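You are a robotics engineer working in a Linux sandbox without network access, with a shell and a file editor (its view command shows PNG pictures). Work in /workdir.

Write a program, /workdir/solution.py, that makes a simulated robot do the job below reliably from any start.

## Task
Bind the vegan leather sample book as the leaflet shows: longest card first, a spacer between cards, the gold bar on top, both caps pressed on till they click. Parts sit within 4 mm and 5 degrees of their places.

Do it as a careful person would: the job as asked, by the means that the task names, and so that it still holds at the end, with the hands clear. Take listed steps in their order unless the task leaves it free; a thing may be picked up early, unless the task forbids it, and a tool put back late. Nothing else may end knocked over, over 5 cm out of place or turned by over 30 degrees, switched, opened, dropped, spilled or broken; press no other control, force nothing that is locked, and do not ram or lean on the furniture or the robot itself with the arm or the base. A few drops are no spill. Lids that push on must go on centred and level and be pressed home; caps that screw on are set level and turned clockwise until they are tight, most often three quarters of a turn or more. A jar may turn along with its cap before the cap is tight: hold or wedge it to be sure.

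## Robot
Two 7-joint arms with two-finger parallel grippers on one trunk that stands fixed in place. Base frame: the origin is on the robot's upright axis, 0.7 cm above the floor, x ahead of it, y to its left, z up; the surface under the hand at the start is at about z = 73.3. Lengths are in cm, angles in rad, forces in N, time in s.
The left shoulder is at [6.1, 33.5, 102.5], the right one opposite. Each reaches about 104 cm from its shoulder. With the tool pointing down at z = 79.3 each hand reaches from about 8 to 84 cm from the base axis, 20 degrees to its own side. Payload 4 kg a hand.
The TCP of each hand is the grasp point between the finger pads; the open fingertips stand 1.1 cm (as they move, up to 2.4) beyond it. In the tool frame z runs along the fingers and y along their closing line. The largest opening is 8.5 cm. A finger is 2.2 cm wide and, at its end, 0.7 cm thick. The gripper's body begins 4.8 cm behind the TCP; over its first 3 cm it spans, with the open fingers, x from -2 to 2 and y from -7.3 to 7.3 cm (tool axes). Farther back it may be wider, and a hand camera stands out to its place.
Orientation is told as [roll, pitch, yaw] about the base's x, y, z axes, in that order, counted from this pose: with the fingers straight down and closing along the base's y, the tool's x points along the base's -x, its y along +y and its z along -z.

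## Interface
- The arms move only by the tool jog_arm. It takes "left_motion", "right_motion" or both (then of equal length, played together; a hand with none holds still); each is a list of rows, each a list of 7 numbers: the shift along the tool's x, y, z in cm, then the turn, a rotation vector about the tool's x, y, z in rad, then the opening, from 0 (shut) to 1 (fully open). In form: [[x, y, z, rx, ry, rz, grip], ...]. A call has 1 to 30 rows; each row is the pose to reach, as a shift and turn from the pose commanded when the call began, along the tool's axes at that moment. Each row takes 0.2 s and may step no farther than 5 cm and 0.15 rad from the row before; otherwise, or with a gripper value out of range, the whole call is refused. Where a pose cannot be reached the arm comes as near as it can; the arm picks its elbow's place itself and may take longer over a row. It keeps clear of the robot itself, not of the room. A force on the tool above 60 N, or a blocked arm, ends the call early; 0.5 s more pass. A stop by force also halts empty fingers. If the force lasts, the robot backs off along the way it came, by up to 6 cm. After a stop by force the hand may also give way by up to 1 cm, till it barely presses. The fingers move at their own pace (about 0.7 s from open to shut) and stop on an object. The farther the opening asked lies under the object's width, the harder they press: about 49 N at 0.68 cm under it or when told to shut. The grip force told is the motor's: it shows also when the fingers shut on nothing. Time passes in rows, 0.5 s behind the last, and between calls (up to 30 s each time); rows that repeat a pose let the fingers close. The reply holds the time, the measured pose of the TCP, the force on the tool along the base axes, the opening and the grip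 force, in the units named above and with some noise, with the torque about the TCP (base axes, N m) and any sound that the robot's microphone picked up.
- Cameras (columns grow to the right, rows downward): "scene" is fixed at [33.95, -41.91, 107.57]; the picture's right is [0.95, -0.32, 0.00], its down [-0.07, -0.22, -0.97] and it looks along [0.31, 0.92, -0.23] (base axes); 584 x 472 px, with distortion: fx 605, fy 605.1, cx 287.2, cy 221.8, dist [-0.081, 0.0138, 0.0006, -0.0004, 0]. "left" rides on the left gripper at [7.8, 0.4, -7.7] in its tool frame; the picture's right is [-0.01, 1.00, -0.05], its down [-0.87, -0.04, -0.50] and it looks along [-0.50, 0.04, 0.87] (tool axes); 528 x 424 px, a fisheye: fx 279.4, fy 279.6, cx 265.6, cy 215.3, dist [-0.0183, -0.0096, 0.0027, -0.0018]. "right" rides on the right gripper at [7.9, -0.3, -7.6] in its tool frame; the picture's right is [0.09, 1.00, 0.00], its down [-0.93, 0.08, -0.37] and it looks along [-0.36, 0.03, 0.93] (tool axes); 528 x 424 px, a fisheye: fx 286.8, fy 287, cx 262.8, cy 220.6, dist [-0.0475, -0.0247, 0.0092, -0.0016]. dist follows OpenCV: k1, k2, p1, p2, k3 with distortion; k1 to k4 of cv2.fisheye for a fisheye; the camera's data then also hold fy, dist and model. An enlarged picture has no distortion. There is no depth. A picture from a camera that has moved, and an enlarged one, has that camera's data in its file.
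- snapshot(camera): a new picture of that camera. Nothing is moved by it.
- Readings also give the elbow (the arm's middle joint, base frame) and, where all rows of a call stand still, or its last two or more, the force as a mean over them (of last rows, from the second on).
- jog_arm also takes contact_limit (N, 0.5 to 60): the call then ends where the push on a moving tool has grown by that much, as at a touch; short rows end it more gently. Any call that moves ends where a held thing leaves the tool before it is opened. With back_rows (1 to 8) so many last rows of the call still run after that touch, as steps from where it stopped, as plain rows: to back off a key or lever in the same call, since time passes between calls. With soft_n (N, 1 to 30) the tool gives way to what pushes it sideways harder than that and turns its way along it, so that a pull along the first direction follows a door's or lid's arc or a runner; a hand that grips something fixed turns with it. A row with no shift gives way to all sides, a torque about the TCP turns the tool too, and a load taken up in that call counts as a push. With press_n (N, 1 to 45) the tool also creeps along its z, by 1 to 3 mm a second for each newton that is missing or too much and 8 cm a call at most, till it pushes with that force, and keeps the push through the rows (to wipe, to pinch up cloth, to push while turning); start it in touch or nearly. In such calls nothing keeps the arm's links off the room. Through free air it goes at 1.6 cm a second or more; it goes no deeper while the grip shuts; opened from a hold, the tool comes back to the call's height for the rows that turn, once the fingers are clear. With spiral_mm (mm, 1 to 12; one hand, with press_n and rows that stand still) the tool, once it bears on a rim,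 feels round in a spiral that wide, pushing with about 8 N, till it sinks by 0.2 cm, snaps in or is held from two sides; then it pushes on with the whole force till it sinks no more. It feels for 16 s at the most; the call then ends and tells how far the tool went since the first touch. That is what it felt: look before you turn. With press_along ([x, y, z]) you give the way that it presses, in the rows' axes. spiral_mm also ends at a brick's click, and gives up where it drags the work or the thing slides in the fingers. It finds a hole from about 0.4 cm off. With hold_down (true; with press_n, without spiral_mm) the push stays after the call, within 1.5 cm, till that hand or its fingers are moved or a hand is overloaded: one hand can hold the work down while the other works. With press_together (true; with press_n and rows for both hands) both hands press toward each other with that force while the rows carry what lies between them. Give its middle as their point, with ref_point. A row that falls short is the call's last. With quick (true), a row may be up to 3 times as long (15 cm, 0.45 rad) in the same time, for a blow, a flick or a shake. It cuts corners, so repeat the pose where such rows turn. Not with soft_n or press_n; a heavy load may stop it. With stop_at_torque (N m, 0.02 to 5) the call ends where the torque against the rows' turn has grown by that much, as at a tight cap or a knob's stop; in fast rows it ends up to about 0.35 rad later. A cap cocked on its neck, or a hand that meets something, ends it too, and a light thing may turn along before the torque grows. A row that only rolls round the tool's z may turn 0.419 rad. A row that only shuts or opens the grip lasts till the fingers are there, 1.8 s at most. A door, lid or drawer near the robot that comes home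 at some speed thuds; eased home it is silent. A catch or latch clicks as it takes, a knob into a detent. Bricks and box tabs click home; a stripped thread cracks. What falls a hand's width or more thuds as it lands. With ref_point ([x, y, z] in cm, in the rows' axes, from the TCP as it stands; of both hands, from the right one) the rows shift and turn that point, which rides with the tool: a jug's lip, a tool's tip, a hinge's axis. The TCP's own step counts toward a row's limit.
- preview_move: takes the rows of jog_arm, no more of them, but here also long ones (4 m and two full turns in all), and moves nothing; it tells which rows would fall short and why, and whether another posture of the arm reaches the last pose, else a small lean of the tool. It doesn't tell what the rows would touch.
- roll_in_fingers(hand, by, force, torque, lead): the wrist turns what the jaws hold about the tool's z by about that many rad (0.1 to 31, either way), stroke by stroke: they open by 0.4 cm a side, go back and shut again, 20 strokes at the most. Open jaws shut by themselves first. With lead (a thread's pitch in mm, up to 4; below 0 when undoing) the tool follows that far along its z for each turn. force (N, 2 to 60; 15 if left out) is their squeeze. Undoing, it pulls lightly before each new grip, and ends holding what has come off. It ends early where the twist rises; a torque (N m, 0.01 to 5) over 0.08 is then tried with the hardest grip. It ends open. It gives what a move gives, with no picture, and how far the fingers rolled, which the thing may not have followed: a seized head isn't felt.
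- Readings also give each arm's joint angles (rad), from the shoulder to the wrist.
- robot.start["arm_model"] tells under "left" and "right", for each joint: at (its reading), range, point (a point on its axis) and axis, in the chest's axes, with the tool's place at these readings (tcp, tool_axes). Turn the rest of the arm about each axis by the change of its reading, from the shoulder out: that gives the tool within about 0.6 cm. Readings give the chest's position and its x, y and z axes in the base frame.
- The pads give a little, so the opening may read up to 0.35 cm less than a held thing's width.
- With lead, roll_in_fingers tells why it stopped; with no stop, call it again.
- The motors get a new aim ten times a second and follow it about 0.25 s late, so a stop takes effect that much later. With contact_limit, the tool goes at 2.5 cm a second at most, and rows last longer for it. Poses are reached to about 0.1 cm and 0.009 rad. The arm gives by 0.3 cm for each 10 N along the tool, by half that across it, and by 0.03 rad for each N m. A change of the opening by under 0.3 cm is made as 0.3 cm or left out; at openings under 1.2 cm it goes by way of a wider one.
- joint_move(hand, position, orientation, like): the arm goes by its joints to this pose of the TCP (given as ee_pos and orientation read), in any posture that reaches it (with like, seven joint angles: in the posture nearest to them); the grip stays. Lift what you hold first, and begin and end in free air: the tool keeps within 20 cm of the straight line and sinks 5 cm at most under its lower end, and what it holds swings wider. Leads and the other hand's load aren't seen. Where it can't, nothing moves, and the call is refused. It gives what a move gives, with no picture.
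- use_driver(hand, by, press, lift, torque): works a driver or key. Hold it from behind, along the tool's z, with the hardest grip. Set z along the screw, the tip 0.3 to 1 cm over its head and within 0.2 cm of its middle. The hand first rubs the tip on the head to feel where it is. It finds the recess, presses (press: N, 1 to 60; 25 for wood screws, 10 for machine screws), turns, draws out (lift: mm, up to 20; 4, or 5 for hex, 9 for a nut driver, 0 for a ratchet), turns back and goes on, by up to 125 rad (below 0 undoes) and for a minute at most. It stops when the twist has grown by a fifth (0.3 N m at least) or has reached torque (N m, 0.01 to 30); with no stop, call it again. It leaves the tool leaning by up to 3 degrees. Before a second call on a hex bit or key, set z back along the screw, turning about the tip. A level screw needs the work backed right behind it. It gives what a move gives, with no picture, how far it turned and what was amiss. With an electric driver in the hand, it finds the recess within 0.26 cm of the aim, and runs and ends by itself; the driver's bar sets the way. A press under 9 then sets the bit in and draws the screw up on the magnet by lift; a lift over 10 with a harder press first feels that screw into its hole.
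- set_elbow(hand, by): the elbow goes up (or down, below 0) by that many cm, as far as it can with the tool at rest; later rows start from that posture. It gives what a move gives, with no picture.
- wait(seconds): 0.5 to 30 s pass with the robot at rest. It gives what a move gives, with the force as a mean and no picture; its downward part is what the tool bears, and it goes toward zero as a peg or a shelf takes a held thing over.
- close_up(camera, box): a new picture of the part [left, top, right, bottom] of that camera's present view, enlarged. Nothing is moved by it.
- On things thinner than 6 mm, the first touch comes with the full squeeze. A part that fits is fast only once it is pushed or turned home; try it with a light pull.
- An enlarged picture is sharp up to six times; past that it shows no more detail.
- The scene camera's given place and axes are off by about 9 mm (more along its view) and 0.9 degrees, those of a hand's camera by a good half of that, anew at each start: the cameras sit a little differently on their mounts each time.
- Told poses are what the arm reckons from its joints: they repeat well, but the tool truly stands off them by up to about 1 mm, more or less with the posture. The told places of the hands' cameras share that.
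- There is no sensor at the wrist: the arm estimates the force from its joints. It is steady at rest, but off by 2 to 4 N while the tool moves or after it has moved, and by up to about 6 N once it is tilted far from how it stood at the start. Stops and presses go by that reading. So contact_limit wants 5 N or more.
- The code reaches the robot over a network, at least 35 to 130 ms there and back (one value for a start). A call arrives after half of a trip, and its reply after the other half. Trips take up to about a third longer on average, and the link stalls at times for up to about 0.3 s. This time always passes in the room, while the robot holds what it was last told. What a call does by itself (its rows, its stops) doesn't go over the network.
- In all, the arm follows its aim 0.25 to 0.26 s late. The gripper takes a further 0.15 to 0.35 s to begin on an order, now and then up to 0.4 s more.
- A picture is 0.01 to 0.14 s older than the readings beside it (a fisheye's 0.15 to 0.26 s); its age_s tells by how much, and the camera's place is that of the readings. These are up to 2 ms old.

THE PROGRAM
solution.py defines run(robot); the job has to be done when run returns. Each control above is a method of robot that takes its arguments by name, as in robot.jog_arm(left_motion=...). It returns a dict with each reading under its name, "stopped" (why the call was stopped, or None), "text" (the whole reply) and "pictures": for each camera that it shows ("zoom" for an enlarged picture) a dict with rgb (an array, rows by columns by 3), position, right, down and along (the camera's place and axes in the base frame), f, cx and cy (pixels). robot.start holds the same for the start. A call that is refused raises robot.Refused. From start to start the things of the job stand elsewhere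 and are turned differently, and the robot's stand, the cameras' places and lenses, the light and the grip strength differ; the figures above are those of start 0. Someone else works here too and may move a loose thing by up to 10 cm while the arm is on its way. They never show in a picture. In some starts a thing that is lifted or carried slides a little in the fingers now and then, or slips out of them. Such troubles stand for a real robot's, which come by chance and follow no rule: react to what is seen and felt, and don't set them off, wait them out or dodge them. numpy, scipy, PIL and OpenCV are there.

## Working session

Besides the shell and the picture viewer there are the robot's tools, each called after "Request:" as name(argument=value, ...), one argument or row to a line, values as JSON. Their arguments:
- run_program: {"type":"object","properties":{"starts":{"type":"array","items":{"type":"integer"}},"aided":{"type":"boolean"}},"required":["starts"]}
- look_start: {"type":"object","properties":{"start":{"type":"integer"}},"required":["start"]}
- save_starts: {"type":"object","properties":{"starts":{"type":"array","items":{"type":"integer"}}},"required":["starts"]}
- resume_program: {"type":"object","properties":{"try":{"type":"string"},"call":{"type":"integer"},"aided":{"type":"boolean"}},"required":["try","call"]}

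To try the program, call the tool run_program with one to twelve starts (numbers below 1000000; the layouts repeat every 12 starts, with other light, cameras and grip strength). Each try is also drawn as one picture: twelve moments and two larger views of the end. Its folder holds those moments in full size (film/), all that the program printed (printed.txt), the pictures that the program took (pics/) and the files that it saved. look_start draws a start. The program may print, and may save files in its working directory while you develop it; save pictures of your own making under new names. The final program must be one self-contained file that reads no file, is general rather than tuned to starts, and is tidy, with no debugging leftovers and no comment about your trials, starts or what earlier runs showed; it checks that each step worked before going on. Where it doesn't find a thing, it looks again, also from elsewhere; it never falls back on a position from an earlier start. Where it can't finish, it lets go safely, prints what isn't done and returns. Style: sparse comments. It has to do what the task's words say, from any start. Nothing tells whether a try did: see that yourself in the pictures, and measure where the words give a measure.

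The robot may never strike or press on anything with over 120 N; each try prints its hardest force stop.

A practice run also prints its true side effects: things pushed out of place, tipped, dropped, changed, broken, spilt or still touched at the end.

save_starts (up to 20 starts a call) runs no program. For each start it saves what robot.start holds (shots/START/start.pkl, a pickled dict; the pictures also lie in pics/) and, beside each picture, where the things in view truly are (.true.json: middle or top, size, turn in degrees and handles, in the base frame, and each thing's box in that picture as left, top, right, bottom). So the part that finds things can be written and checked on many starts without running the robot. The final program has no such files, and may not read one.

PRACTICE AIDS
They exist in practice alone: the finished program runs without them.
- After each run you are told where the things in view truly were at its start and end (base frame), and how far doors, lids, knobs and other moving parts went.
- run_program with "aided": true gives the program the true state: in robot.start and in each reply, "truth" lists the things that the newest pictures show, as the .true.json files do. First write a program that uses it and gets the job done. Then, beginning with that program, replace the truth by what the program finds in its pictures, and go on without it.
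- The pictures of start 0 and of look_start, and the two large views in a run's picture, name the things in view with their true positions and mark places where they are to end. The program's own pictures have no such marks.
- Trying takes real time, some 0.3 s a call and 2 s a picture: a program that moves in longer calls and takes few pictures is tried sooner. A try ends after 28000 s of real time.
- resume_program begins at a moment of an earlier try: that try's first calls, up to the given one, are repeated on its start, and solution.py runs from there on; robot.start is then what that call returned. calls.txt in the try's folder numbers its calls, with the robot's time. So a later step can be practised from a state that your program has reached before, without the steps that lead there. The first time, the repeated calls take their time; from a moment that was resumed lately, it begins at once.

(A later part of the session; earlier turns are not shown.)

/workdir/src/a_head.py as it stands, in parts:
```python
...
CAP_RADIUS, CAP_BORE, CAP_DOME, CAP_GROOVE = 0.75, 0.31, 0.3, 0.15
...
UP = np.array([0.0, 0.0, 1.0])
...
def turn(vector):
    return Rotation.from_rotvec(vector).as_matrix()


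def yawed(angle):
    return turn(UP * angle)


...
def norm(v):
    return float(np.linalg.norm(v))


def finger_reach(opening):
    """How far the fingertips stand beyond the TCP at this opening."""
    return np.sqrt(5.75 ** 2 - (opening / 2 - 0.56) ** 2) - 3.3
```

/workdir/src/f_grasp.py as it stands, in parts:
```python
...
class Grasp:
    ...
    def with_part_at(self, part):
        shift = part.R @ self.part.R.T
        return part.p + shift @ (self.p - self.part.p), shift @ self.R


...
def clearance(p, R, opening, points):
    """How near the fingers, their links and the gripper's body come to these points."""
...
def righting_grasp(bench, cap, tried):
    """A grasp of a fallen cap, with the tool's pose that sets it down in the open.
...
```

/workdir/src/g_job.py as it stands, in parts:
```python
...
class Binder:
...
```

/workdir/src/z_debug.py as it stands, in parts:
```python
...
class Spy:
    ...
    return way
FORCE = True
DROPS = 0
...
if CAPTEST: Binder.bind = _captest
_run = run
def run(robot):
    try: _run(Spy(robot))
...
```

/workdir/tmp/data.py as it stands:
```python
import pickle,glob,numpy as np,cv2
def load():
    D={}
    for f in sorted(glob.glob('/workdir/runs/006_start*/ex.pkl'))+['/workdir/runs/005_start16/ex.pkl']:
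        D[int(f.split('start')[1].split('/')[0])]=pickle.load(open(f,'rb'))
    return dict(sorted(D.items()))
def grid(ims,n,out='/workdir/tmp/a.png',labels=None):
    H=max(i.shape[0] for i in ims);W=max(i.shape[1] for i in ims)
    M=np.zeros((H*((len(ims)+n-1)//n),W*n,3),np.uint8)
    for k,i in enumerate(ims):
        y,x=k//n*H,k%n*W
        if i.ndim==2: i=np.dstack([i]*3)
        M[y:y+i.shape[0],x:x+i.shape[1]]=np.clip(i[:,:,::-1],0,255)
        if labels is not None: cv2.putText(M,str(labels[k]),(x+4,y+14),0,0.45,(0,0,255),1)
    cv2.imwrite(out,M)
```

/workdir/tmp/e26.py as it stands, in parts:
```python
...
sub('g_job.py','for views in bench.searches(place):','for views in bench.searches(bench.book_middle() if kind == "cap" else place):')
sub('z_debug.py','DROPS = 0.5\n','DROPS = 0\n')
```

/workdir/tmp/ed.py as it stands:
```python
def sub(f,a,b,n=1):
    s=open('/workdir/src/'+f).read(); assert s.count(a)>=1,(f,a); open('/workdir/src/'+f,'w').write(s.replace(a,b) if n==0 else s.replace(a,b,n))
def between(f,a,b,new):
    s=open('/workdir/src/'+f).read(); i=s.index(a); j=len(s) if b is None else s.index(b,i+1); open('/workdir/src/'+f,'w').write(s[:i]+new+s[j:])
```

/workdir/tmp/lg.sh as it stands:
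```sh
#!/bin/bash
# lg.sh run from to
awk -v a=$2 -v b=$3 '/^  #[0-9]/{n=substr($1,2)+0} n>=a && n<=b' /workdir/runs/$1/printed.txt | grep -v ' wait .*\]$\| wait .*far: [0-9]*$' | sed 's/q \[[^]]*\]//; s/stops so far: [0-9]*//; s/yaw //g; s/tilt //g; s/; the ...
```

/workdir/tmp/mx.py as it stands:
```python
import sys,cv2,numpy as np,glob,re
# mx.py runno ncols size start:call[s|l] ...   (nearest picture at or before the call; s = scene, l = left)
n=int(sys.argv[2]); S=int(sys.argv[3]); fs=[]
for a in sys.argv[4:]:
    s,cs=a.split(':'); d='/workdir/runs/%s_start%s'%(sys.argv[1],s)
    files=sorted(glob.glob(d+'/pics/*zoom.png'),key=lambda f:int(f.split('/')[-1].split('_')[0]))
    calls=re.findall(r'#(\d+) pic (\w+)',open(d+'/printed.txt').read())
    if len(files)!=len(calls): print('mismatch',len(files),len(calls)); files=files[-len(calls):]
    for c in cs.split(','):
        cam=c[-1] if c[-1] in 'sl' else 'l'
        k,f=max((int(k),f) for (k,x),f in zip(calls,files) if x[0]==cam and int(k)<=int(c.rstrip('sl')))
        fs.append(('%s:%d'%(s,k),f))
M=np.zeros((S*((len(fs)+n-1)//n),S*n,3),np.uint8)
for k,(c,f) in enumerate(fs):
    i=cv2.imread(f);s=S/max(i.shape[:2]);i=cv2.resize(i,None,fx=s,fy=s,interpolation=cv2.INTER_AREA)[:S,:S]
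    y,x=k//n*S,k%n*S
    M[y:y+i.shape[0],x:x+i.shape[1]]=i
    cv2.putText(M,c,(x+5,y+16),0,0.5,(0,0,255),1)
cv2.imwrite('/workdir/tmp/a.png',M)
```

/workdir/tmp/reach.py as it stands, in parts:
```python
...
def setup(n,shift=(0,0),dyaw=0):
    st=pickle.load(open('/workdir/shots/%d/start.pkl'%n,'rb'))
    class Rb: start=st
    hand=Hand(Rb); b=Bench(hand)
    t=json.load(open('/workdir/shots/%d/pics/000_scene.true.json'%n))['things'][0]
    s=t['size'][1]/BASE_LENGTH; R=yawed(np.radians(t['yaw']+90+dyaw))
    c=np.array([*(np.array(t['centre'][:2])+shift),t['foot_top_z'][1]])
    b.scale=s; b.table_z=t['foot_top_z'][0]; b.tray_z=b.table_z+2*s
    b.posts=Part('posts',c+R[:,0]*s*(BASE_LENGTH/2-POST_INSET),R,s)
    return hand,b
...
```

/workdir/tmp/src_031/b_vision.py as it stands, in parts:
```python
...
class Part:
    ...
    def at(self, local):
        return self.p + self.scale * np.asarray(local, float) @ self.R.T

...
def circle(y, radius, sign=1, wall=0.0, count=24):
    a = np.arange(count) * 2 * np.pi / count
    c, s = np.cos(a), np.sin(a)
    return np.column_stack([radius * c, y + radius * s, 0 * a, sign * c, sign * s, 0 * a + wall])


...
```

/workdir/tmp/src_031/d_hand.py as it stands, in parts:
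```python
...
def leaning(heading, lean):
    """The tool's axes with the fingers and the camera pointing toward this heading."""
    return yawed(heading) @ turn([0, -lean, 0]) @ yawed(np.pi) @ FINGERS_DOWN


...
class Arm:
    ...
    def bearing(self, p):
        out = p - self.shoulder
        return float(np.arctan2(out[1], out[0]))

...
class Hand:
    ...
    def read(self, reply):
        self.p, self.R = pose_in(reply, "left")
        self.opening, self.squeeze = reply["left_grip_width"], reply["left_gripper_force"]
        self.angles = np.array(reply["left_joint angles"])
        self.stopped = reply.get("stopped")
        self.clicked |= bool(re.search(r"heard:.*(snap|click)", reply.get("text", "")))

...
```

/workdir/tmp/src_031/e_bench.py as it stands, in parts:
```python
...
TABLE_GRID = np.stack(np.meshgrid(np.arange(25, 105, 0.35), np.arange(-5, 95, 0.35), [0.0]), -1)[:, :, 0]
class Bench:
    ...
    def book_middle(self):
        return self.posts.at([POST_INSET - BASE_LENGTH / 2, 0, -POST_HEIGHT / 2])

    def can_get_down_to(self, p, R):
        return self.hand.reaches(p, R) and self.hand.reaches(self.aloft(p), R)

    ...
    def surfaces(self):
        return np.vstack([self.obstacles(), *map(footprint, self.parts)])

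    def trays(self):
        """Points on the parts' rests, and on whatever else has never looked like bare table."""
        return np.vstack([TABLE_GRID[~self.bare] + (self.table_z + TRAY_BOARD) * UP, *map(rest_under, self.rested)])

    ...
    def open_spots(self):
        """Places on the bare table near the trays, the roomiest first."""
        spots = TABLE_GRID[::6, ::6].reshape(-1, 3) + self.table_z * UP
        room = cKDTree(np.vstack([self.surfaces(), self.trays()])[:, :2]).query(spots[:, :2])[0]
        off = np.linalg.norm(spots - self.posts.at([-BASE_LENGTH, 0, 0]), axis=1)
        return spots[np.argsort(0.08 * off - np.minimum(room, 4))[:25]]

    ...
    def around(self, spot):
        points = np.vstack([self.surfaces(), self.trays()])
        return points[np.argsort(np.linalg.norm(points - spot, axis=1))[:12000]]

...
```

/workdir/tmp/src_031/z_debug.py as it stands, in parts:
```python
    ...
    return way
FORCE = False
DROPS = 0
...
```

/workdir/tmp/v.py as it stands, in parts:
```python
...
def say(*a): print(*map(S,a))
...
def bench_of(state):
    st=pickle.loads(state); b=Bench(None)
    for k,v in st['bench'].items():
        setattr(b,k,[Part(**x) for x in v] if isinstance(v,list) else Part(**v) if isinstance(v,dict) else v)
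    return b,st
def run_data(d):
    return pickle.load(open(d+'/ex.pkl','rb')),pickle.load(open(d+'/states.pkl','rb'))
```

Request:
run_program(
  starts=[139,140,211,212,223,224],
)

```text
start 139: the program ran to its end; ended at 1125 s after 654 calls; force stops 0; side effects: none; picture: runs/038_start139/film.png
truly, at the start (base frame, cm): sample book base middle [76.4, 45.9, 77.4], turned -165.0 degrees; cork sample card middle [68.5, 75.3, 75.7], turned -81.0 degrees; spacer strip middle [49.4, 53.2, 75.5], turned -155.0 degrees; vinyl sample card middle [65.5, 31.1, 75.7], turned -85.0 degrees; spacer strip middle [50.4, 47.7, 75.5], turned -168.0 degrees; pineapple sample card middle [66.9, 22.0, 75.7], turned -85.0 degrees; spacer strip middle [51.2, 43.6, 75.5], turned 19.0 degrees; grape sample card middle [71.9, 66.6, 75.7], turned -81.0 degrees; spacer strip middle [52.6, 38.6, 75.5], turned -11.0 degrees; cactus sample card middle [49.2, 29.7, 75.7], turned -85.0 degrees; spacer strip middle [57.0, 55.0, 75.5], turned 178.0 degrees; mushroom sample card middle [53.7, 73.0, 75.7], turned -81.0 degrees; spacer strip middle [57.8, 50.1, 75.5], turned -176.0 degrees; algae sample card middle [51.3, 20.7, 75.7], turned -85.0 degrees; spacer strip middle [58.8, 45.0, 75.5], turned 13.0 degrees; apple sample card middle [56.4, 64.2, 75.7], turned -81.0 degrees
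truly, at the end (base frame, cm): sample book base middle [67.9, 45.8, 77.4], turned -162.0 degrees; cork sample card middle [67.9, 45.9, 75.8], turned -162.0 degrees; spacer strip middle [69.8, 39.9, 77.0], turned -162.0 degrees; vinyl sample card middle [68.0, 45.3, 76.3], turned -162.0 degrees; spacer strip middle [69.8, 39.8, 76.4], turned -162.0 degrees; pineapple sample card middle [68.3, 44.7, 76.8], turned -162.0 degrees; spacer strip middle [69.8, 39.8, 75.9], turned 18.0 degrees; grape sample card middle [68.4, 44.1, 77.3], turned -162.0 degrees; spacer strip middle [69.8, 39.8, 77.5], turned 18.0 degrees; cactus sample card middle [68.6, 43.5, 77.9], turned -162.0 degrees; spacer strip middle [69.8, 39.9, 78.0], turned -162.0 degrees; mushroom sample card middle [68.8, 42.9, 78.4], turned -162.0 degrees; spacer strip middle [69.8, 39.9, 79.1], turned -162.0 degrees; algae sample card middle [69.0, 42.3, 78.9], turned -162.0 degrees; spacer strip middle [69.8, 39.8, 78.6], turned 18.0 degrees; apple sample card middle [69.1, 41.7, 79.5], turned -161.0 degrees

start 140: the program ran to its end; ended at 811 s after 569 calls; force stops 0; side effects: none; picture: runs/038_start140/film.png
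truly, at the start (base frame, cm): sample book base middle [71.4, 50.2, 78.6], turned -175.0 degrees; cork sample card middle [67.0, 73.2, 76.9], turned -93.0 degrees; spacer strip middle [45.3, 54.8, 76.8], turned 24.0 degrees; vinyl sample card middle [69.1, 35.5, 76.9], turned -80.0 degrees; spacer strip middle [47.3, 50.3, 76.8], turned 14.0 degrees; pineapple sample card middle [71.3, 27.1, 76.9], turned -80.0 degrees; spacer strip middle [49.1, 44.6, 76.8], turned 20.0 degrees; grape sample card middle [68.5, 64.5, 76.9], turned -93.0 degrees; spacer strip middle [50.9, 39.7, 76.8], turned 18.0 degrees; cactus sample card middle [53.9, 32.8, 76.9], turned -80.0 degrees; spacer strip middle [51.6, 57.6, 76.8], turned -163.0 degrees; mushroom sample card middle [52.8, 73.9, 76.9], turned -93.0 degrees; spacer strip middle [53.7, 52.6, 76.8], turned 41.0 degrees; algae sample card middle [56.6, 24.5, 76.9], turned -80.0 degrees; spacer strip middle [55.7, 47.2, 76.8], turned -137.0 degrees; apple sample card middle [53.7, 65.2, 76.9], turned -93.0 degrees
truly, at the end (base frame, cm): sample book base middle [69.3, 49.8, 78.6], turned -172.0 degrees; cork sample card middle [69.3, 50.0, 77.0], turned -173.0 degrees; spacer strip middle [70.1, 43.7, 79.7], turned 8.0 degrees; vinyl sample card middle [69.4, 49.3, 77.5], turned -173.0 degrees; spacer strip middle [70.1, 43.7, 79.2], turned 7.0 degrees; pineapple sample card middle [69.4, 48.7, 78.0], turned -173.0 degrees; spacer strip middle [70.0, 43.7, 77.6], turned 7.0 degrees; grape sample card middle [69.5, 48.1, 78.5], turned -173.0 degrees; spacer strip middle [70.0, 43.7, 78.2], turned 7.0 degrees; cactus sample card middle [69.6, 47.5, 79.1], turned -173.0 degrees; spacer strip middle [70.1, 43.7, 80.3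], turned -173.0 degrees; mushroom sample card middle [69.7, 46.9, 79.6], turned -172.0 degrees; spacer strip middle [70.1, 43.7, 78.7], turned 7.0 degrees; algae sample card middle [69.7, 46.2, 80.1], turned -172.0 degrees; spacer strip middle [70.1, 43.7, 77.1], turned -173.0 degrees; apple sample card middle [69.9, 45.6, 80.7], turned -173.0 degrees

start 211: the program ran to its end; ended at 846 s after 582 calls; force stops 0; side effects: none; picture: runs/038_start211/film.png
truly, at the start (base frame, cm): sample book base middle [76.4, 45.9, 77.4], turned -165.0 degrees; cork sample card middle [68.5, 75.3, 75.7], turned -81.0 degrees; spacer strip middle [49.4, 53.2, 75.5], turned -155.0 degrees; vinyl sample card middle [65.5, 31.1, 75.7], turned -85.0 degrees; spacer strip middle [50.4, 47.7, 75.5], turned -168.0 degrees; pineapple sample card middle [66.9, 22.0, 75.7], turned -85.0 degrees; spacer strip middle [51.2, 43.6, 75.5], turned 19.0 degrees; grape sample card middle [71.9, 66.6, 75.7], turned -81.0 degrees; spacer strip middle [52.6, 38.6, 75.5], turned -11.0 degrees; cactus sample card middle [49.2, 29.7, 75.7], turned -85.0 degrees; spacer strip middle [57.0, 55.0, 75.5], turned 178.0 degrees; mushroom sample card middle [53.7, 73.0, 75.7], turned -81.0 degrees; spacer strip middle [57.8, 50.1, 75.5], turned -176.0 degrees; algae sample card middle [51.3, 20.7, 75.7], turned -85.0 degrees; spacer strip middle [58.8, 45.0, 75.5], turned 13.0 degrees; apple sample card middle [56.4, 64.2, 75.7], turned -81.0 degrees
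truly, at the end (base frame, cm): sample book base middle [74.2, 45.5, 77.4], turned -165.0 degrees; cork sample card middle [74.1, 45.5, 75.8], turned -165.0 degrees; spacer strip middle [75.7, 39.4, 78.0], turned -165.0 degrees; vinyl sample card middle [74.3, 45.0, 76.3], turned -165.0 degrees; spacer strip middle [75.8, 39.4, 76.4], turned -166.0 degrees; pineapple sample card middle [74.5, 44.4, 76.8], turned -165.0 degrees; spacer strip middle [75.8, 39.4, 77.0], turned 15.0 degrees; grape sample card middle [74.6, 43.7, 77.3], turned -165.0 degrees; spacer strip middle [75.8, 39.4, 79.1], turned 15.0 degrees; cactus sample card middle [74.8, 43.1, 77.9], turned -165.0 degrees; spacer strip middle [75.7, 39.3, 78.6], turned -165.0 degrees; mushroom sample card middle [74.9, 42.5, 78.4], turned -165.0 degrees; spacer strip middle [75.8, 39.4, 77.5], turned -165.0 degrees; algae sample card middle [75.1, 42.0, 78.9], turned -165.0 degrees; spacer strip middle [75.8, 39.4, 75.9], turned 15.0 degrees; apple sample card middle [75.3, 41.3, 79.5], turned -165.0 degrees

start 212: the program ran to its end; ended at 843 s after 609 calls; force stops 0; side effects: none; picture: runs/038_start212/film.png
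truly, at the start (base frame, cm): sample book base middle [71.4, 50.2, 78.6], turned -175.0 degrees; cork sample card middle [67.0, 73.2, 76.9], turned -93.0 degrees; spacer strip middle [45.3, 54.8, 76.8], turned 24.0 degrees; vinyl sample card middle [69.1, 35.5, 76.9], turned -80.0 degrees; spacer strip middle [47.3, 50.3, 76.8], turned 14.0 degrees; pineapple sample card middle [71.3, 27.1, 76.9], turned -80.0 degrees; spacer strip middle [49.1, 44.6, 76.8], turned 20.0 degrees; grape sample card middle [68.5, 64.5, 76.9], turned -93.0 degrees; spacer strip middle [50.9, 39.7, 76.8], turned 18.0 degrees; cactus sample card middle [53.9, 32.8, 76.9], turned -80.0 degrees; spacer strip middle [51.6, 57.6, 76.8], turned -163.0 degrees; mushroom sample card middle [52.8, 73.9, 76.9], turned -93.0 degrees; spacer strip middle [53.7, 52.6, 76.8], turned 41.0 degrees; algae sample card middle [56.6, 24.5, 76.9], turned -80.0 degrees; spacer strip middle [55.7, 47.2, 76.8], turned -137.0 degrees; apple sample card middle [53.7, 65.2, 76.9], turned -93.0 degrees
truly, at the end (base frame, cm): sample book base middle [69.3, 49.9, 78.6], turned -175.0 degrees; cork sample card middle [69.3, 50.1, 77.0], turned -175.0 degrees; spacer strip middle [69.8, 43.8, 79.7], turned 5.0 degrees; vinyl sample card middle [69.3, 49.5, 77.5], turned -175.0 degrees; spacer strip middle [69.8, 43.8, 79.2], turned 5.0 degrees; pineapple sample card middle [69.4, 48.8, 78.0], turned -175.0 degrees; spacer strip middle [69.8, 43.7, 77.6], turned 5.0 degrees; grape sample card middle [69.5, 48.2, 78.5], turned -175.0 degrees; spacer strip middle [69.8, 43.8, 78.2], turned 5.0 degrees; cactus sample card middle [69.5, 47.6, 79.1], turned -175.0 degrees; spacer strip middle [69.8, 43.8, 80.3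], turned -175.0 degrees; mushroom sample card middle [69.6, 47.0, 79.6], turned -175.0 degrees; spacer strip middle [69.9, 43.8, 78.7], turned 5.0 degrees; algae sample card middle [69.7, 46.3, 80.1], turned -175.0 degrees; spacer strip middle [69.8, 43.7, 77.1], turned -175.0 degrees; apple sample card middle [69.7, 45.7, 80.7], turned -175.0 degrees

start 223: the program ran to its end; ended at 873 s after 582 calls; force stops 0; side effects: none; picture: runs/038_start223/film.png
truly, at the start (base frame, cm): sample book base middle [76.4, 45.9, 77.4], turned -165.0 degrees; cork sample card middle [68.5, 75.3, 75.7], turned -81.0 degrees; spacer strip middle [49.4, 53.2, 75.5], turned -155.0 degrees; vinyl sample card middle [65.5, 31.1, 75.7], turned -85.0 degrees; spacer strip middle [50.4, 47.7, 75.5], turned -168.0 degrees; pineapple sample card middle [66.9, 22.0, 75.7], turned -85.0 degrees; spacer strip middle [51.2, 43.6, 75.5], turned 19.0 degrees; grape sample card middle [71.9, 66.6, 75.7], turned -81.0 degrees; spacer strip middle [52.6, 38.6, 75.5], turned -11.0 degrees; cactus sample card middle [49.2, 29.7, 75.7], turned -85.0 degrees; spacer strip middle [57.0, 55.0, 75.5], turned 178.0 degrees; mushroom sample card middle [53.7, 73.0, 75.7], turned -81.0 degrees; spacer strip middle [57.8, 50.1, 75.5], turned -176.0 degrees; algae sample card middle [51.3, 20.7, 75.7], turned -85.0 degrees; spacer strip middle [58.8, 45.0, 75.5], turned 13.0 degrees; apple sample card middle [56.4, 64.2, 75.7], turned -81.0 degrees
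truly, at the end (base frame, cm): sample book base middle [74.4, 45.6, 77.4], turned -164.0 degrees; cork sample card middle [74.4, 45.7, 75.8], turned -165.0 degrees; spacer strip middle [76.1, 39.5, 77.5], turned -164.0 degrees; vinyl sample card middle [74.5, 45.0, 76.3], turned -164.0 degrees; spacer strip middle [76.1, 39.5, 76.4], turned -164.0 degrees; pineapple sample card middle [74.7, 44.5, 76.8], turned -164.0 degrees; spacer strip middle [76.1, 39.5, 77.0], turned 15.0 degrees; grape sample card middle [74.9, 43.9, 77.3], turned -165.0 degrees; spacer strip middle [76.2, 39.5, 79.1], turned 16.0 degrees; cactus sample card middle [75.1, 43.2, 77.9], turned -164.0 degrees; spacer strip middle [76.1, 39.5, 78.6], turned -164.0 degrees; mushroom sample card middle [75.2, 42.7, 78.4], turned -164.0 degrees; spacer strip middle [76.1, 39.5, 78.0], turned -164.0 degrees; algae sample card middle [75.4, 42.1, 78.9], turned -164.0 degrees; spacer strip middle [76.1, 39.6, 75.9], turned 15.0 degrees; apple sample card middle [75.6, 41.4, 79.5], turned -164.0 degrees

start 224: the program ran to its end; ended at 871 s after 593 calls; force stops 0; side effects: none; picture: runs/038_start224/film.png
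truly, at the start (base frame, cm): sample book base middle [71.4, 50.2, 78.6], turned -175.0 degrees; cork sample card middle [67.0, 73.2, 76.9], turned -93.0 degrees; spacer strip middle [45.3, 54.8, 76.8], turned 24.0 degrees; vinyl sample card middle [69.1, 35.5, 76.9], turned -80.0 degrees; spacer strip middle [47.3, 50.3, 76.8], turned 14.0 degrees; pineapple sample card middle [71.3, 27.1, 76.9], turned -80.0 degrees; spacer strip middle [49.1, 44.6, 76.8], turned 20.0 degrees; grape sample card middle [68.5, 64.5, 76.9], turned -93.0 degrees; spacer strip middle [50.9, 39.7, 76.8], turned 18.0 degrees; cactus sample card middle [53.9, 32.8, 76.9], turned -80.0 degrees; spacer strip middle [51.6, 57.6, 76.8], turned -163.0 degrees; mushroom sample card middle [52.8, 73.9, 76.9], turned -93.0 degrees; spacer strip middle [53.7, 52.6, 76.8], turned 41.0 degrees; algae sample card middle [56.6, 24.5, 76.9], turned -80.0 degrees; spacer strip middle [55.7, 47.2, 76.8], turned -137.0 degrees; apple sample card middle [53.7, 65.2, 76.9], turned -93.0 degrees
truly, at the end (base frame, cm): sample book base middle [69.1, 49.9, 78.6], turned -175.0 degrees; cork sample card middle [69.1, 50.0, 77.0], turned -175.0 degrees; spacer strip middle [69.7, 43.7, 79.7], turned 5.0 degrees; vinyl sample card middle [69.2, 49.4, 77.5], turned -175.0 degrees; spacer strip middle [69.7, 43.7, 79.2], turned 5.0 degrees; pineapple sample card middle [69.3, 48.8, 78.0], turned -175.0 degrees; spacer strip middle [69.6, 43.8, 78.2], turned 5.0 degrees; grape sample card middle [69.3, 48.2, 78.5], turned -175.0 degrees; spacer strip middle [69.6, 43.7, 77.1], turned 5.0 degrees; cactus sample card middle [69.3, 47.5, 79.1], turned -175.0 degrees; spacer strip middle [69.7, 43.7, 80.3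], turned -175.0 degrees; mushroom sample card middle [69.4, 47.0, 79.6], turned -175.0 degrees; spacer strip middle [69.7, 43.8, 78.7], turned 5.0 degrees; algae sample card middle [69.4, 46.3, 80.1], turned -175.0 degrees; spacer strip middle [69.7, 43.8, 77.6], turned -174.0 degrees; apple sample card middle [69.5, 45.7, 80.7], turned -175.0 degrees
```

```bash
cd /workdir && ls runs | grep -c '^03[3-7]'; python3 tmp/ev.py 038; for s in 139 140 211 212 223 224; do echo "-- $s"; grep '^DRAW\|^posts <\|^lean' runs/038_start$s/printed.txt | sed 's/tilt [^s]*//g' | cut -c1-150; done; tmp/lg.sh 038_start139 50 100 150 | grep -v 'pic \|^stock\|^tips'
```

```text
0
139 654 84:DRAW 2.500 |cap8 550:cannot 560:CAP 564:cannot 574:CAP 575:it rolled out of reach 585:CAP 586:it rolled out of reach 596:CAP 597:it rolled out of reach 607:CAP 608:it rolled out of reach 618:CAP 619:it rolled out of reach 629:CAP 630:it rolled out of reach 640:CAP 641:it rolled out of reach 651:CAP 652:it rolled out of reach 653:Stopped at the cap: it rolled out of reach.
140 569 51:DRAW 2.500 DONE
211 582 51:DRAW 2.500 |bar7 489:notstay 507:stray(0,0) DONE
212 609 52:DRAW 2.500 |card3 278:AGAIN entry -0.018 DONE
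223 582 52:DRAW 2.500 |cap8 547:notstay 559:CAP DONE
224 593 51:DRAW 2.500 |cap8 543:clicked False 580:clicked False DONE
-- 139
posts <base [72.05 40.24 80.88] yaw -72.6 s0.968 q1.00> <posts [72.08 40.21 81.03] yaw -72.7 s0.968 q1.00> 73.865
DRAW 2.500
posts <posts [69.67 39.99 81.03] yaw -72.7 s0.968 q1.00> <posts [69.95 39.89 81.01] yaw -72.0 s0.968 q1.00> 73.848
lean 0.524
lean 0.524
lean 0.524
lean 0.524
lean 0.524
lean 0.524
lean 0.524
lean 0.524
lean 0.524
lean 0.524
-- 140
posts <base [71.92 44.07 82.13] yaw -85.1 s0.958 q1.00> <posts [71.86 43.91 82.16] yaw -84.9 s0.958 q0.69> 75.069
DRAW 2.500
posts <posts [69.41 43.57 82.16] yaw -84.9 s0.958 q0.69> <posts [69.49 43.68 82.15] yaw -84.5 s0.958 q0.70> 75.057
lean 0.524
-- 211
posts <base [77.97 39.83 80.94] yaw -75.3 s0.969 q0.99> <posts [78.02 39.83 80.97] yaw -75.3 s0.969 q1.00> 73.807
DRAW 2.500
posts <posts [75.51 39.63 80.97] yaw -75.3 s0.969 q1.00> <posts [75.76 39.38 80.98] yaw -75.4 s0.969 q1.00> 73.809
lean 0.524
lean 0.524
-- 212
posts <base [72.09 44.06 81.99] yaw -85.4 s0.963 q0.99> <posts [72.   44.02 82.16] yaw -85.4 s0.963 q1.00> 75.030
DRAW 2.500
posts <posts [69.61 43.66 82.16] yaw -85.4 s0.963 q1.00> <posts [69.85 43.68 82.18] yaw -85.3 s0.963 q1.00> 75.054
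lean 0.524
-- 223
posts <base [77.91 39.9  80.93] yaw -75.1 s0.967 q0.99> <posts [77.92 39.8  80.98] yaw -75.0 s0.967 q0.69> 73.829
DRAW 2.500
posts <posts [75.59 39.63 80.98] yaw -75.0 s0.967 q0.69> <posts [75.84 39.43 80.92] yaw -74.8 s0.967 q0.67> 73.768
lean 0.524
lean 0.524
-- 224
posts <base [71.82 44.04 82.17] yaw -85.3 s0.957 q1.00> <posts [71.81 44.02 82.2 ] yaw -85.3 s0.957 q1.00> 75.121
DRAW 2.500
posts <posts [69.34 43.63 82.2 ] yaw -85.3 s0.957 q1.00> <posts [69.58 43.73 82.19] yaw -85.0 s0.957 q1.00> 75.111
lean 0.524
 #52 joint_move [66.16, 38.86, 84.52] F [0.7, 1.8, -0.9] w 8.51 0.0 
 #55 joint_move [70.11, 46.66, 84.47] F [-1.4, -0.6, -0.8] w 8.51 0.1 
 #58 joint_move [67.98, 54.35, 84.45] F [-0.4, -1.0, -0.4] w 8.51 0.0 
 #61 joint_move [63.23, 48.95, 84.47] F [-0.1, 2.2, -1.1] w 8.51 0.1 
 #64 joint_move [62.46, 54.24, 90.03] F [-1.5, 0.1, -2.5] w 8.51 0.0 
 #65 joint_move [61.63, 59.51, 95.61] F [0.5, -1.0, -1.2] w 8.51 0.0 
 #66 joint_move [59.96, 70.03, 106.63] F [-0.5, -0.5, -0.9] w 8.51 0.1 
 #70 joint_move [59.95, 44.97, 106.71] F [-0.9, 0.8, -0.8] w 8.51 0.0 
 #74 joint_move [60.05, 19.99, 106.72] F [-1.2, 2.1, -2.8] w 8.51 0.1 
boards <base [52.34 69.01 75.46] 98.7 0.0 -0.0 s0.968 q0.32> <base [70.01 46.61 75.46] 107.4 0.0 -0.0 s0.968 q0.66> <base [68.12 52.6 75.46] 107.5 0.0
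 #78 joint_move [63.27, 27.87, 95.6] F [-0.5, -1.0, -0.1] w 8.51 0.1 
 #79 joint_move [66.43, 35.67, 84.46] F [-1.3, 0.6, -0.4] w 8.51 0.0 
 #82 joint_move [65.7, 43.67, 84.5] F [0.0, -1.4, -2.1] w 8.51 0.0 
posts <base [72.05 40.24 80.88] -72.6 -0.0 -0.0 s0.968 q1.00> <posts [72.08 40.21 81.03] -72.7 0.0 -0.0 s0.968 q1.00> 73.865
DRAW 2.500
 #85 joint_move [73.85, 47.83, 84.59] F [-2.2, 1.2, -1.2] w 8.51 0.0 
 #86 jog_arm [73.83, 47.87, 84.65] F [-1.1, -0.9, -1.3] w 2.96 0.1 
 #87 jog_arm [73.82, 47.87, 77.41] F [-1.0, 0.7, -1.0] w 2.96 0.0 
 #88 jog_arm [73.81, 47.87, 77.43] F [-1.0, 0.6, -1.1] w 2.96 0.1 
 #90 jog_arm [71.39, 47.63, 77.64] F [1.9, 1.4, 1.5] w 2.96 0.1 
 #92 jog_arm [71.4, 47.63, 77.64] F [1.7, 1.4, 1.4] w 2.96 0.6 
 #93 jog_arm [71.37, 47.63, 84.59] F [-1.7, 0.2, -1.8] w 2.96 0.0 
 #94 joint_move [64.03, 35.38, 84.64] F [-0.1, 2.5, -0.5] w 2.96 0.0 
 #97 joint_move [63.29, 43.41, 84.62] F [0.9, -0.7, -1.7] w 2.96 0.0 
posts <posts [69.67 39.99 81.03] -72.7 0.0 -0.0 s0.968 q1.00> <posts [69.95 39.89 81.01] -72.0 0.0 0.0 s0.968 q1.00> 73.848
draw 0
lean 0.524
===== card 0
 #100 jog_arm [63.3, 43.37, 84.63] F [1.0, -0.9, -1.7] w 6.55 0.1 
```

```bash
cd /workdir && grep '^stock <cap' runs/038_start139/printed.txt; tmp/lg.sh 038_start139 520 588 150 | grep -v 'pic \|^stock\|^tips\|joint_move\|^lean\|^draw'; python3 tmp/mx.py 038 3 500 139:550,560,574
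```

```text
stock <cap [62.88 52.97 75.03] yaw -3.1 tilt 0.0 -0.0 s0.968 q0.93>
stock <cap [65.7  42.04 75.03] yaw 0.3 tilt -0.0 0.0 s0.968 q0.92>
placed <card7 [69.86 39.85 79.56] -72.4 -0.0 -0.0 s0.968 q1.00> <card7 [69.86 39.86 79.52] -71.2 -0.0 0.5 s0.968 q0.91> card
===== bar 7
seen <bar [59.92 39.99 75.83] 109.5 -0.2 -0.0 s0.968 q0.89> <cap [64.71 41.62 75.01] 3.1 -0.0 -0.0 s0.968 q0.90>
 #525 jog_arm [59.77, 40.39, 79.3] F [-1.1, 0.4, -0.2] w 6.29 0.1 
close <bar [59.93 39.96 75.86] -70.4 0.3 0.5 s0.968 q0.67>
grasp 2.448 6.357
 #528 jog_arm [59.74, 40.27, 78.98] F [-1.0, -0.2, 0.0] w 6.29 0.2 
 #529 jog_arm [59.78, 40.32, 77.14] F [-2.8, 1.0, -0.5] w 6.29 0.0 
 #530 jog_arm [59.78, 40.33, 77.15] F [-2.8, 1.0, -0.3] w 5.4 16.0 
 #531 jog_arm [59.76, 40.31, 84.65] F [-1.3, 0.8, -1.3] w 5.4 15.4 
posts now <posts [69.85 39.87 81.01] -72.4 -0.0 0.0 s0.968 q1.00>
held <bar [68.08 45.38 83.34] -72.3 0.1 -0.3 s0.968 q0.67> <bar [68.12 45.39 83.27] -72.7 -0.0 -0.1 s0.968 q0.68>
 #535 jog_arm [69.69, 40.18, 83.23] F [-1.3, 1.5, -2.5] w 5.4 15.3 
held <bar [69.83 39.88 81.97] -72.2 -0.1 -0.0 s0.968 q0.68> <bar [69.87 39.89 82.01] -72.0 -0.2 -0.2 s0.968 q0.81>
 #538 jog_arm [69.71, 40.26, 82.17] F [-1.1, 0.6, -0.5] w 5.4 15.3 
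held <bar [69.89 39.89 80.87] -72.2 -0.1 -0.0 s0.968 q0.68> <bar [69.85 39.84 80.96] -71.9 -0.3 0.2 s0.968 q0.82>
 #541 jog_arm [69.71, 40.27, 81.85] F [-1.8, 1.2, -1.1] w 5.4 15.3 
 #542 jog_arm [69.71, 40.27, 81.85] F [-1.8, 1.2, -0.9] w 6.33 0.1 
 #543 jog_arm [69.68, 40.29, 84.64] F [-2.3, 0.9, -2.6] w 6.33 0.0 
placed <bar [69.85 39.87 80.24] -72.4 -0.0 0.0 s0.968 q0.67> <bar [69.85 39.86 80.11] -73.1 -0.2 0.0 s0.968 q0.73> bar
===== cap 8
seen <cap [62.43 53.34 75.01] -2.8 -0.0 0.0 s0.968 q0.87>
TROUBLE it cannot be taken as it lies
 #551 jog_arm [61.85, 53.07, 84.58] F [-2.5, 0.9, -1.9] w 7.24 0.0 
guesses <cap [64.9 41.88 74.57] -0.0 -0.0 -0.0 s0.968 q0.97> <cap [62.21 53.38 74.57] -2.5 -0.0 0.0 s0.968 q0.91> <cap [67.56 52.98 76.8 ] -0.1 0.0 -0
barrel <toppled cap [65.06 42.03 74.57] 48.0 0.0 0.0 s0.968 q0.93>
dome 0.629 23.583
STRAY <cap [64.8 41.74 74.57] -8.2 -0.0 0.0 s0.968 q0.92>
seen <cap [64.83 41.82 75.01] 0.0 0.0 -0.0 s0.968 q0.89>
TROUBLE it cannot be taken as it lies
 #565 jog_arm [64.21, 41.69, 84.65] F [-1.6, -0.6, 0.3] w 8.11 0.1 
guesses <cap [65.06 41.84 74.57] -11.5 0.0 -0.0 s0.968 q0.94> <cap [62.24 53.27 74.97] 31.3 -0.0 0.0 s0.968 q0.92> <cap [69.4 44.78 80.53] 12.2 0.0 -0
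barrel <toppled cap [65. 42.1 74.57] 57.0 0.0 0.0 s0.968 q1.00>
dome 0.669 24.753
STRAY <cap [64.79 41.77 74.57] -0.4 0.0 0.0 s0.968 q0.90>
TROUBLE it rolled out of reach
 #576 jog_arm [62.07, 41.41, 84.64] F [-0.5, 1.1, -0.2] w 8.51 0.1 
guesses <cap [64.72 41.74 74.57] -0.7 0.0 0.0 s0.968 q0.96> <cap [62.43 53.34 74.97] -0.2 0.0 0.0 s0.968 q0.91> <cap [69.14 45.85 79.99] -2.6 -0.0 -0.
barrel <toppled cap [64.85 42.15 74.57] 84.0 0.0 0.0 s0.968 q1.11>
dome 0.672 25.970
STRAY <cap [64.81 41.76 74.57] -9.0 0.0 0.0 s0.968 q0.91>
TROUBLE it rolled out of reach
 #587 jog_arm [61.75, 41.33, 84.62] F [-2.4, 1.2, 0.0] w 8.51 0.0 
```

View /workdir/tmp/a.png

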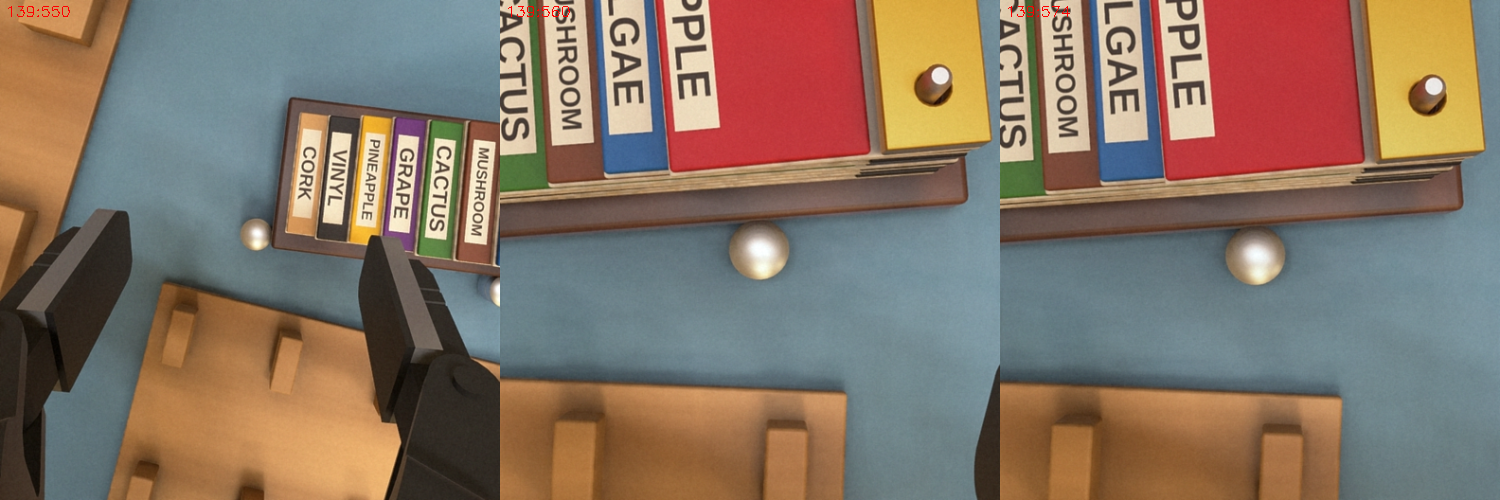

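```bash
cd /workdir/tmp && cat > t.py <<'EOF'
from v import *
d='/workdir/runs/038_start139'
ex,states=run_data(d); print(sorted(states)[-12:])
st0=pickle.loads(pickle.load(open(d+'/start.pkl','rb')))
class Rb: start=st0
k=[k for k in sorted(states) if k>=565][0]
b,st=bench_of(states[k]); b.hand=Hand(Rb)
cap=Part('cap',np.array([64.79,41.77,74.57]),np.eye(3),b.scale)
sp=b.open_spots(); print(sp[:,:2].round(0).tolist())
room=cKDTree(np.vstack([b.surfaces(), b.trays()])[:, :2]).query(sp[:, :2])[0]; print(room.round(1))
im=np.zeros((1000,800,3),np.uint8)+255
P=lambda p:(int((p[0]-25)*10),int((95-p[1])*10))
for p in b.trays(): cv2.circle(im,P(p),2,(0,150,200) if p[2]<b.table_z+.6 else (0,0,120),-1)
for p in b.surfaces(): cv2.circle(im,P(p),2,(200,0,0),-1)
for p in sp: cv2.circle(im,P(p),4,(0,160,0),-1)
cv2.circle(im,P(cap.p),7,(0,0,255),2)
cv2.imwrite('a.png',cv2.resize(im,None,fx=.7,fy=.7,interpolation=cv2.INTER_AREA))
width=2*CAP_RADIUS*cap.scale
way=cap; lean=1; offset=-0.5
R = way.R @ leaning(np.pi, lean)
depth = (width / 2 - 0.1 - abs(np.sin(lean)) * (0.95 - abs(offset))) / np.cos(lean)
g=Grasp(way,way.p - R @ [offset, 0, finger_reach(width) - depth],R,0,0,width)
for spot in sp[:6]:
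  o=[]
  for a in (0, -0.8, 0.8, -1.6, 1.6):
    carried = replace(cap, p=spot + width / 2 * UP, R=yawed(b.hand.arm.bearing(spot) + np.pi + a))
    swung = replace(cap, p=carried.p + 0.3 * UP, R=carried.R @ turn([0, -1.45, 0]))
    o.append([(round(float(clearance(p,R,width+1,b.around(p))),1),int(b.can_get_down_to(p,R))) for p,R in (g.with_part_at(swung),g.with_part_at(carried))])
  print(spot,o)
say(*b.parts)
EOF
python3 t.py
```

```text
[490, 521, 545, 551, 565, 576, 587, 598, 609, 620, 631, 642]
[[65.0, 58.0], [63.0, 58.0], [71.0, 58.0], [67.0, 58.0], [73.0, 56.0], [73.0, 54.0], [73.0, 58.0], [73.0, 60.0], [71.0, 60.0], [75.0, 56.0], [75.0, 54.0], [75.0, 58.0], [75.0, 52.0], [75.0, 60.0], [75.0, 50.0], [78.0, 56.0], [78.0, 54.0], [78.0, 58.0], [75.0, 47.0], [78.0, 52.0], [78.0, 60.0], [78.0, 50.0], [69.0, 60.0], [69.0, 58.0], [78.0, 47.0]]
[4.5 4.7 4.2 3.8 4.7 4.  5.6 4.2 3.9 6.7 6.  6.6 5.4 4.5 4.8 5.6 5.6 5.5 4.1 6.  4.9 6.  3.5 3.4 6. ]
[64.9   58.    73.848] [[(1.8, 0), (0.0, 1)], [(0.5, 0), (0.5, 1)], [(2.3, 0), (0.0, 1)], [(0.0, 1), (0.7, 1)], [(2.0, 1), (0.0, 1)]]
[62.8   58.    73.848] [[(1.6, 0), (0.5, 1)], [(0.8, 0), (0.0, 1)], [(1.9, 0), (0.0, 1)], [(0.0, 1), (1.0, 1)], [(2.3, 1), (0.0, 1)]]
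[71.2   58.    73.848] [[(2.4, 0), (0.0, 1)], [(1.6, 0), (0.8, 1)], [(2.1, 0), (0.0, 1)], [(0.0, 1), (1.2, 0)], [(1.8, 1), (0.0, 0)]]
[67.    58.    73.848] [[(1.3, 0), (0.0, 1)], [(0.3, 0), (0.9, 1)], [(1.8, 0), (0.0, 1)], [(0.0, 1), (0.9, 1)], [(2.2, 1), (0.0, 1)]]
[73.3   55.9   73.848] [[(4.0, 0), (0.0, 1)], [(2.4, 0), (0.0, 1)], [(2.6, 0), (0.0, 1)], [(0.0, 1), (1.4, 0)], [(2.1, 1), (0.0, 0)]]
[73.3   53.8   73.848] [[(3.3, 0), (0.0, 1)], [(1.7, 0), (0.0, 1)], [(1.7, 0), (0.0, 1)], [(0.0, 1), (1.3, 0)], [(1.5, 1), (0.0, 0)]]
```

View /workdir/tmp/a.png

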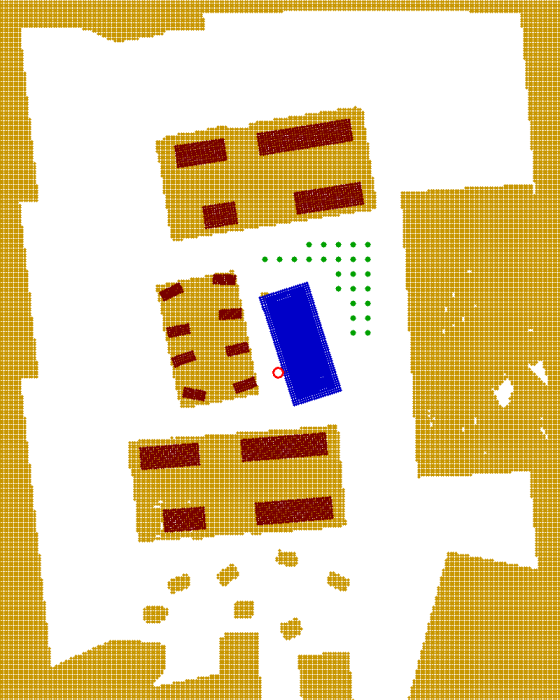

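```bash
cd /workdir/tmp && cat > e.py <<'EOF'
from ed import *
between('e_bench.py','        spots = TABLE_GRID[::6, ::6]','    def lies_ready','''        spots = TABLE_GRID[::8, ::8].reshape(-1, 3) + self.table_z * UP
        room = cKDTree(np.vstack([self.surfaces(), self.trays()])[:, :2]).query(spots[:, :2])[0]
        off = np.linalg.norm(spots - self.book_middle() + [15, 0, 0], axis=1)
        return spots[np.argsort(0.08 * off - np.minimum(room, 4))[:80]]

''')
EOF
python3 e.py; cat > t.py <<'EOF'
from v import *
from multiprocessing import Pool
def one(d):
    states=pickle.load(open(d+'/states.pkl','rb'))
    st0=pickle.loads(pickle.load(open(d+'/start.pkl','rb')))
    class Rb: start=st0
    k=[k for k in sorted(states) if pickle.loads(states[k])['step'][0]=='cap'][0]
    b,st=bench_of(states[k]); b.hand=Hand(Rb); b.parts=[]
    rng=np.random.default_rng(1); out=[]
    for kind,xy in (('cap',(-3,4.45)),('cap',(-3,-4.45)),('cap',(-15.7,2)),('toppled cap',(-9,6.5)),('upturned cap',(-9,-6.5)),('cap',(2.7,0))):
        p=b.posts.at([*xy,0]); p[2]=b.table_z+.75*b.scale
        cap=Part(kind,p,yawed(rng.uniform(0,6.28)),b.scale); t=time.process_time()
        try:
            g,(q,R)=righting_grasp(b,cap,[]); s='%.1f@%d,%d'%(g.merit,*q[:2])
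        except Trouble: s='NONE'
        out.append('%s %.0fs'%(s,time.process_time()-t))
    return d[-3:]+' '+' | '.join(out)
print('\n'.join(Pool(4).map(one,sorted(glob.glob('/workdir/runs/031_*'))+['/workdir/runs/038_start139'])))
EOF
time python3 t.py
```

```text
125 0.9@47,45 2s | 0.9@47,45 2s | 0.9@47,45 2s | 4.2@47,45 2s | 5.2@67,49 1s | 0.9@47,45 2s
126 4.0@44,42 1s | 0.9@44,42 1s | 4.0@45,42 1s | 4.2@45,42 1s | 5.3@66,49 1s | 0.9@44,42 1s
127 0.9@64,48 1s | 4.0@64,48 1s | 0.9@64,48 1s | 0.9@64,48 1s | 5.5@64,49 1s | 0.9@64,48 1s
128 0.9@64,42 1s | 0.9@64,42 1s | 4.1@64,42 1s | 0.9@64,43 1s | 5.5@64,41 1s | 0.9@64,42 1s
129 0.9@55,45 1s | 0.9@55,45 1s | 4.1@55,45 1s | 4.1@55,45 0s | 5.5@56,44 1s | 1.0@55,44 1s
130 0.9@58,45 1s | 0.9@58,45 1s | 0.9@58,45 1s | 4.2@58,45 1s | 5.5@56,63 1s | 0.9@58,45 1s
131 0.9@41,39 1s | 0.9@41,39 1s | 4.1@42,39 2s | 4.1@42,39 1s | 5.5@65,38 1s | 0.9@42,39 2s
132 0.9@50,39 1s | 0.9@50,39 1s | 4.1@50,39 1s | 4.1@50,39 1s | 5.5@69,27 1s | 0.9@50,39 1s
133 0.9@64,37 1s | 0.9@64,37 1s | 4.0@64,37 1s | 3.9@64,37 1s | 5.5@65,36 0s | 0.9@64,37 1s
134 0.9@61,42 1s | 0.9@61,42 1s | 0.9@61,42 1s | 0.9@61,42 0s | 4.5@61,42 1s | 0.9@61,42 1s
135 0.9@53,62 1s | 0.9@53,62 1s | 0.9@53,62 1s | 4.3@53,62 0s | 5.5@61,60 0s | 0.9@53,62 1s
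136 0.9@69,45 1s | 0.9@69,45 1s | 4.2@69,45 1s | 1.0@69,45 1s | 5.5@69,41 1s | 0.9@69,45 1s
139 0.9@44,39 1s | 0.9@44,39 1s | 4.1@44,40 1s | 0.9@44,39 1s | 1.9@45,40 1s | 1.0@45,39 1s
real	0m37.072s
user	1m10.785s
sys	0m0.104s
```

```bash
cd /workdir && sed -n '544,547p' runs/038_start139/calls.txt; cd tmp && cat > e.py <<'EOF'
from ed import *
sub('z_debug.py','FORCE = True','FORCE = False')
sub('z_debug.py','_run = run\n','''RESUME = ("038_start139", 545)
def _resume(b):
    st = pickle.loads(pickle.load(open("/workdir/runs/%s/states.pkl" % RESUME[0], "rb"))[RESUME[1]])
    b.hand.read(b.robot.r.start); b.robot.n = RESUME[1]
    b.hand.mount, b.hand.asked, (b.hand.aim_p, b.hand.aim_R), b.card_opening = st["mount"], st["asked"], st["aim"], st["card"]
    for k, v in st["bench"].items():
        setattr(b.bench, k, [Part(**x) for x in v] if isinstance(v, list) else Part(**v) if isinstance(v, dict) else v)
if RESUME:
    Binder.get_ready = _resume
    _spy = Spy.__init__
    def _spy2(s, r):
        _spy(s, r); s.start = pickle.loads(pickle.load(open("/workdir/runs/%s/start.pkl" % RESUME[0], "rb")))
    Spy.__init__ = _spy2
_run = run
''')
EOF
python3 e.py; cd .. && ./build.sh
```

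```text
544 746.6 s wait
545 746.7 s close_up
546 749.7 s joint_move
547 752.2 s joint_move
```

Request:
resume_program(
  try="038_start139",
  call=545,
)

```text
start 139: the program ran to its end; ended at 1145 s after 241 calls; force stops 0; side effects: none; picture: runs/039_start139/film.png
truly, at the start (base frame, cm): sample book base middle [76.4, 45.9, 77.4], turned -165.0 degrees; cork sample card middle [68.5, 75.3, 75.7], turned -81.0 degrees; spacer strip middle [49.4, 53.2, 75.5], turned -155.0 degrees; vinyl sample card middle [65.5, 31.1, 75.7], turned -85.0 degrees; spacer strip middle [50.4, 47.7, 75.5], turned -168.0 degrees; pineapple sample card middle [66.9, 22.0, 75.7], turned -85.0 degrees; spacer strip middle [51.2, 43.6, 75.5], turned 19.0 degrees; grape sample card middle [71.9, 66.6, 75.7], turned -81.0 degrees; spacer strip middle [52.6, 38.6, 75.5], turned -11.0 degrees; cactus sample card middle [49.2, 29.7, 75.7], turned -85.0 degrees; spacer strip middle [57.0, 55.0, 75.5], turned 178.0 degrees; mushroom sample card middle [53.7, 73.0, 75.7], turned -81.0 degrees; spacer strip middle [57.8, 50.1, 75.5], turned -176.0 degrees; algae sample card middle [51.3, 20.7, 75.7], turned -85.0 degrees; spacer strip middle [58.8, 45.0, 75.5], turned 13.0 degrees; apple sample card middle [56.4, 64.2, 75.7], turned -81.0 degrees
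truly, at the end (base frame, cm): sample book base middle [68.3, 45.7, 77.4], turned -160.0 degrees; cork sample card middle [68.3, 45.9, 75.8], turned -161.0 degrees; spacer strip middle [70.4, 39.9, 77.0], turned -161.0 degrees; vinyl sample card middle [68.5, 45.3, 76.3], turned -160.0 degrees; spacer strip middle [70.4, 39.8, 76.4], turned -161.0 degrees; pineapple sample card middle [68.7, 44.7, 76.8], turned -161.0 degrees; spacer strip middle [70.4, 39.8, 75.9], turned 19.0 degrees; grape sample card middle [68.9, 44.1, 77.3], turned -161.0 degrees; spacer strip middle [70.4, 39.8, 77.5], turned 19.0 degrees; cactus sample card middle [69.1, 43.5, 77.9], turned -160.0 degrees; spacer strip middle [70.4, 39.9, 78.0], turned -160.0 degrees; mushroom sample card middle [69.4, 42.8, 78.4], turned -160.0 degrees; spacer strip middle [70.4, 39.8, 79.1], turned -161.0 degrees; algae sample card middle [69.6, 42.3, 78.9], turned -161.0 degrees; spacer strip middle [70.4, 39.8, 78.6], turned 20.0 degrees; apple sample card middle [69.8, 41.7, 79.5], turned -160.0 degrees
```

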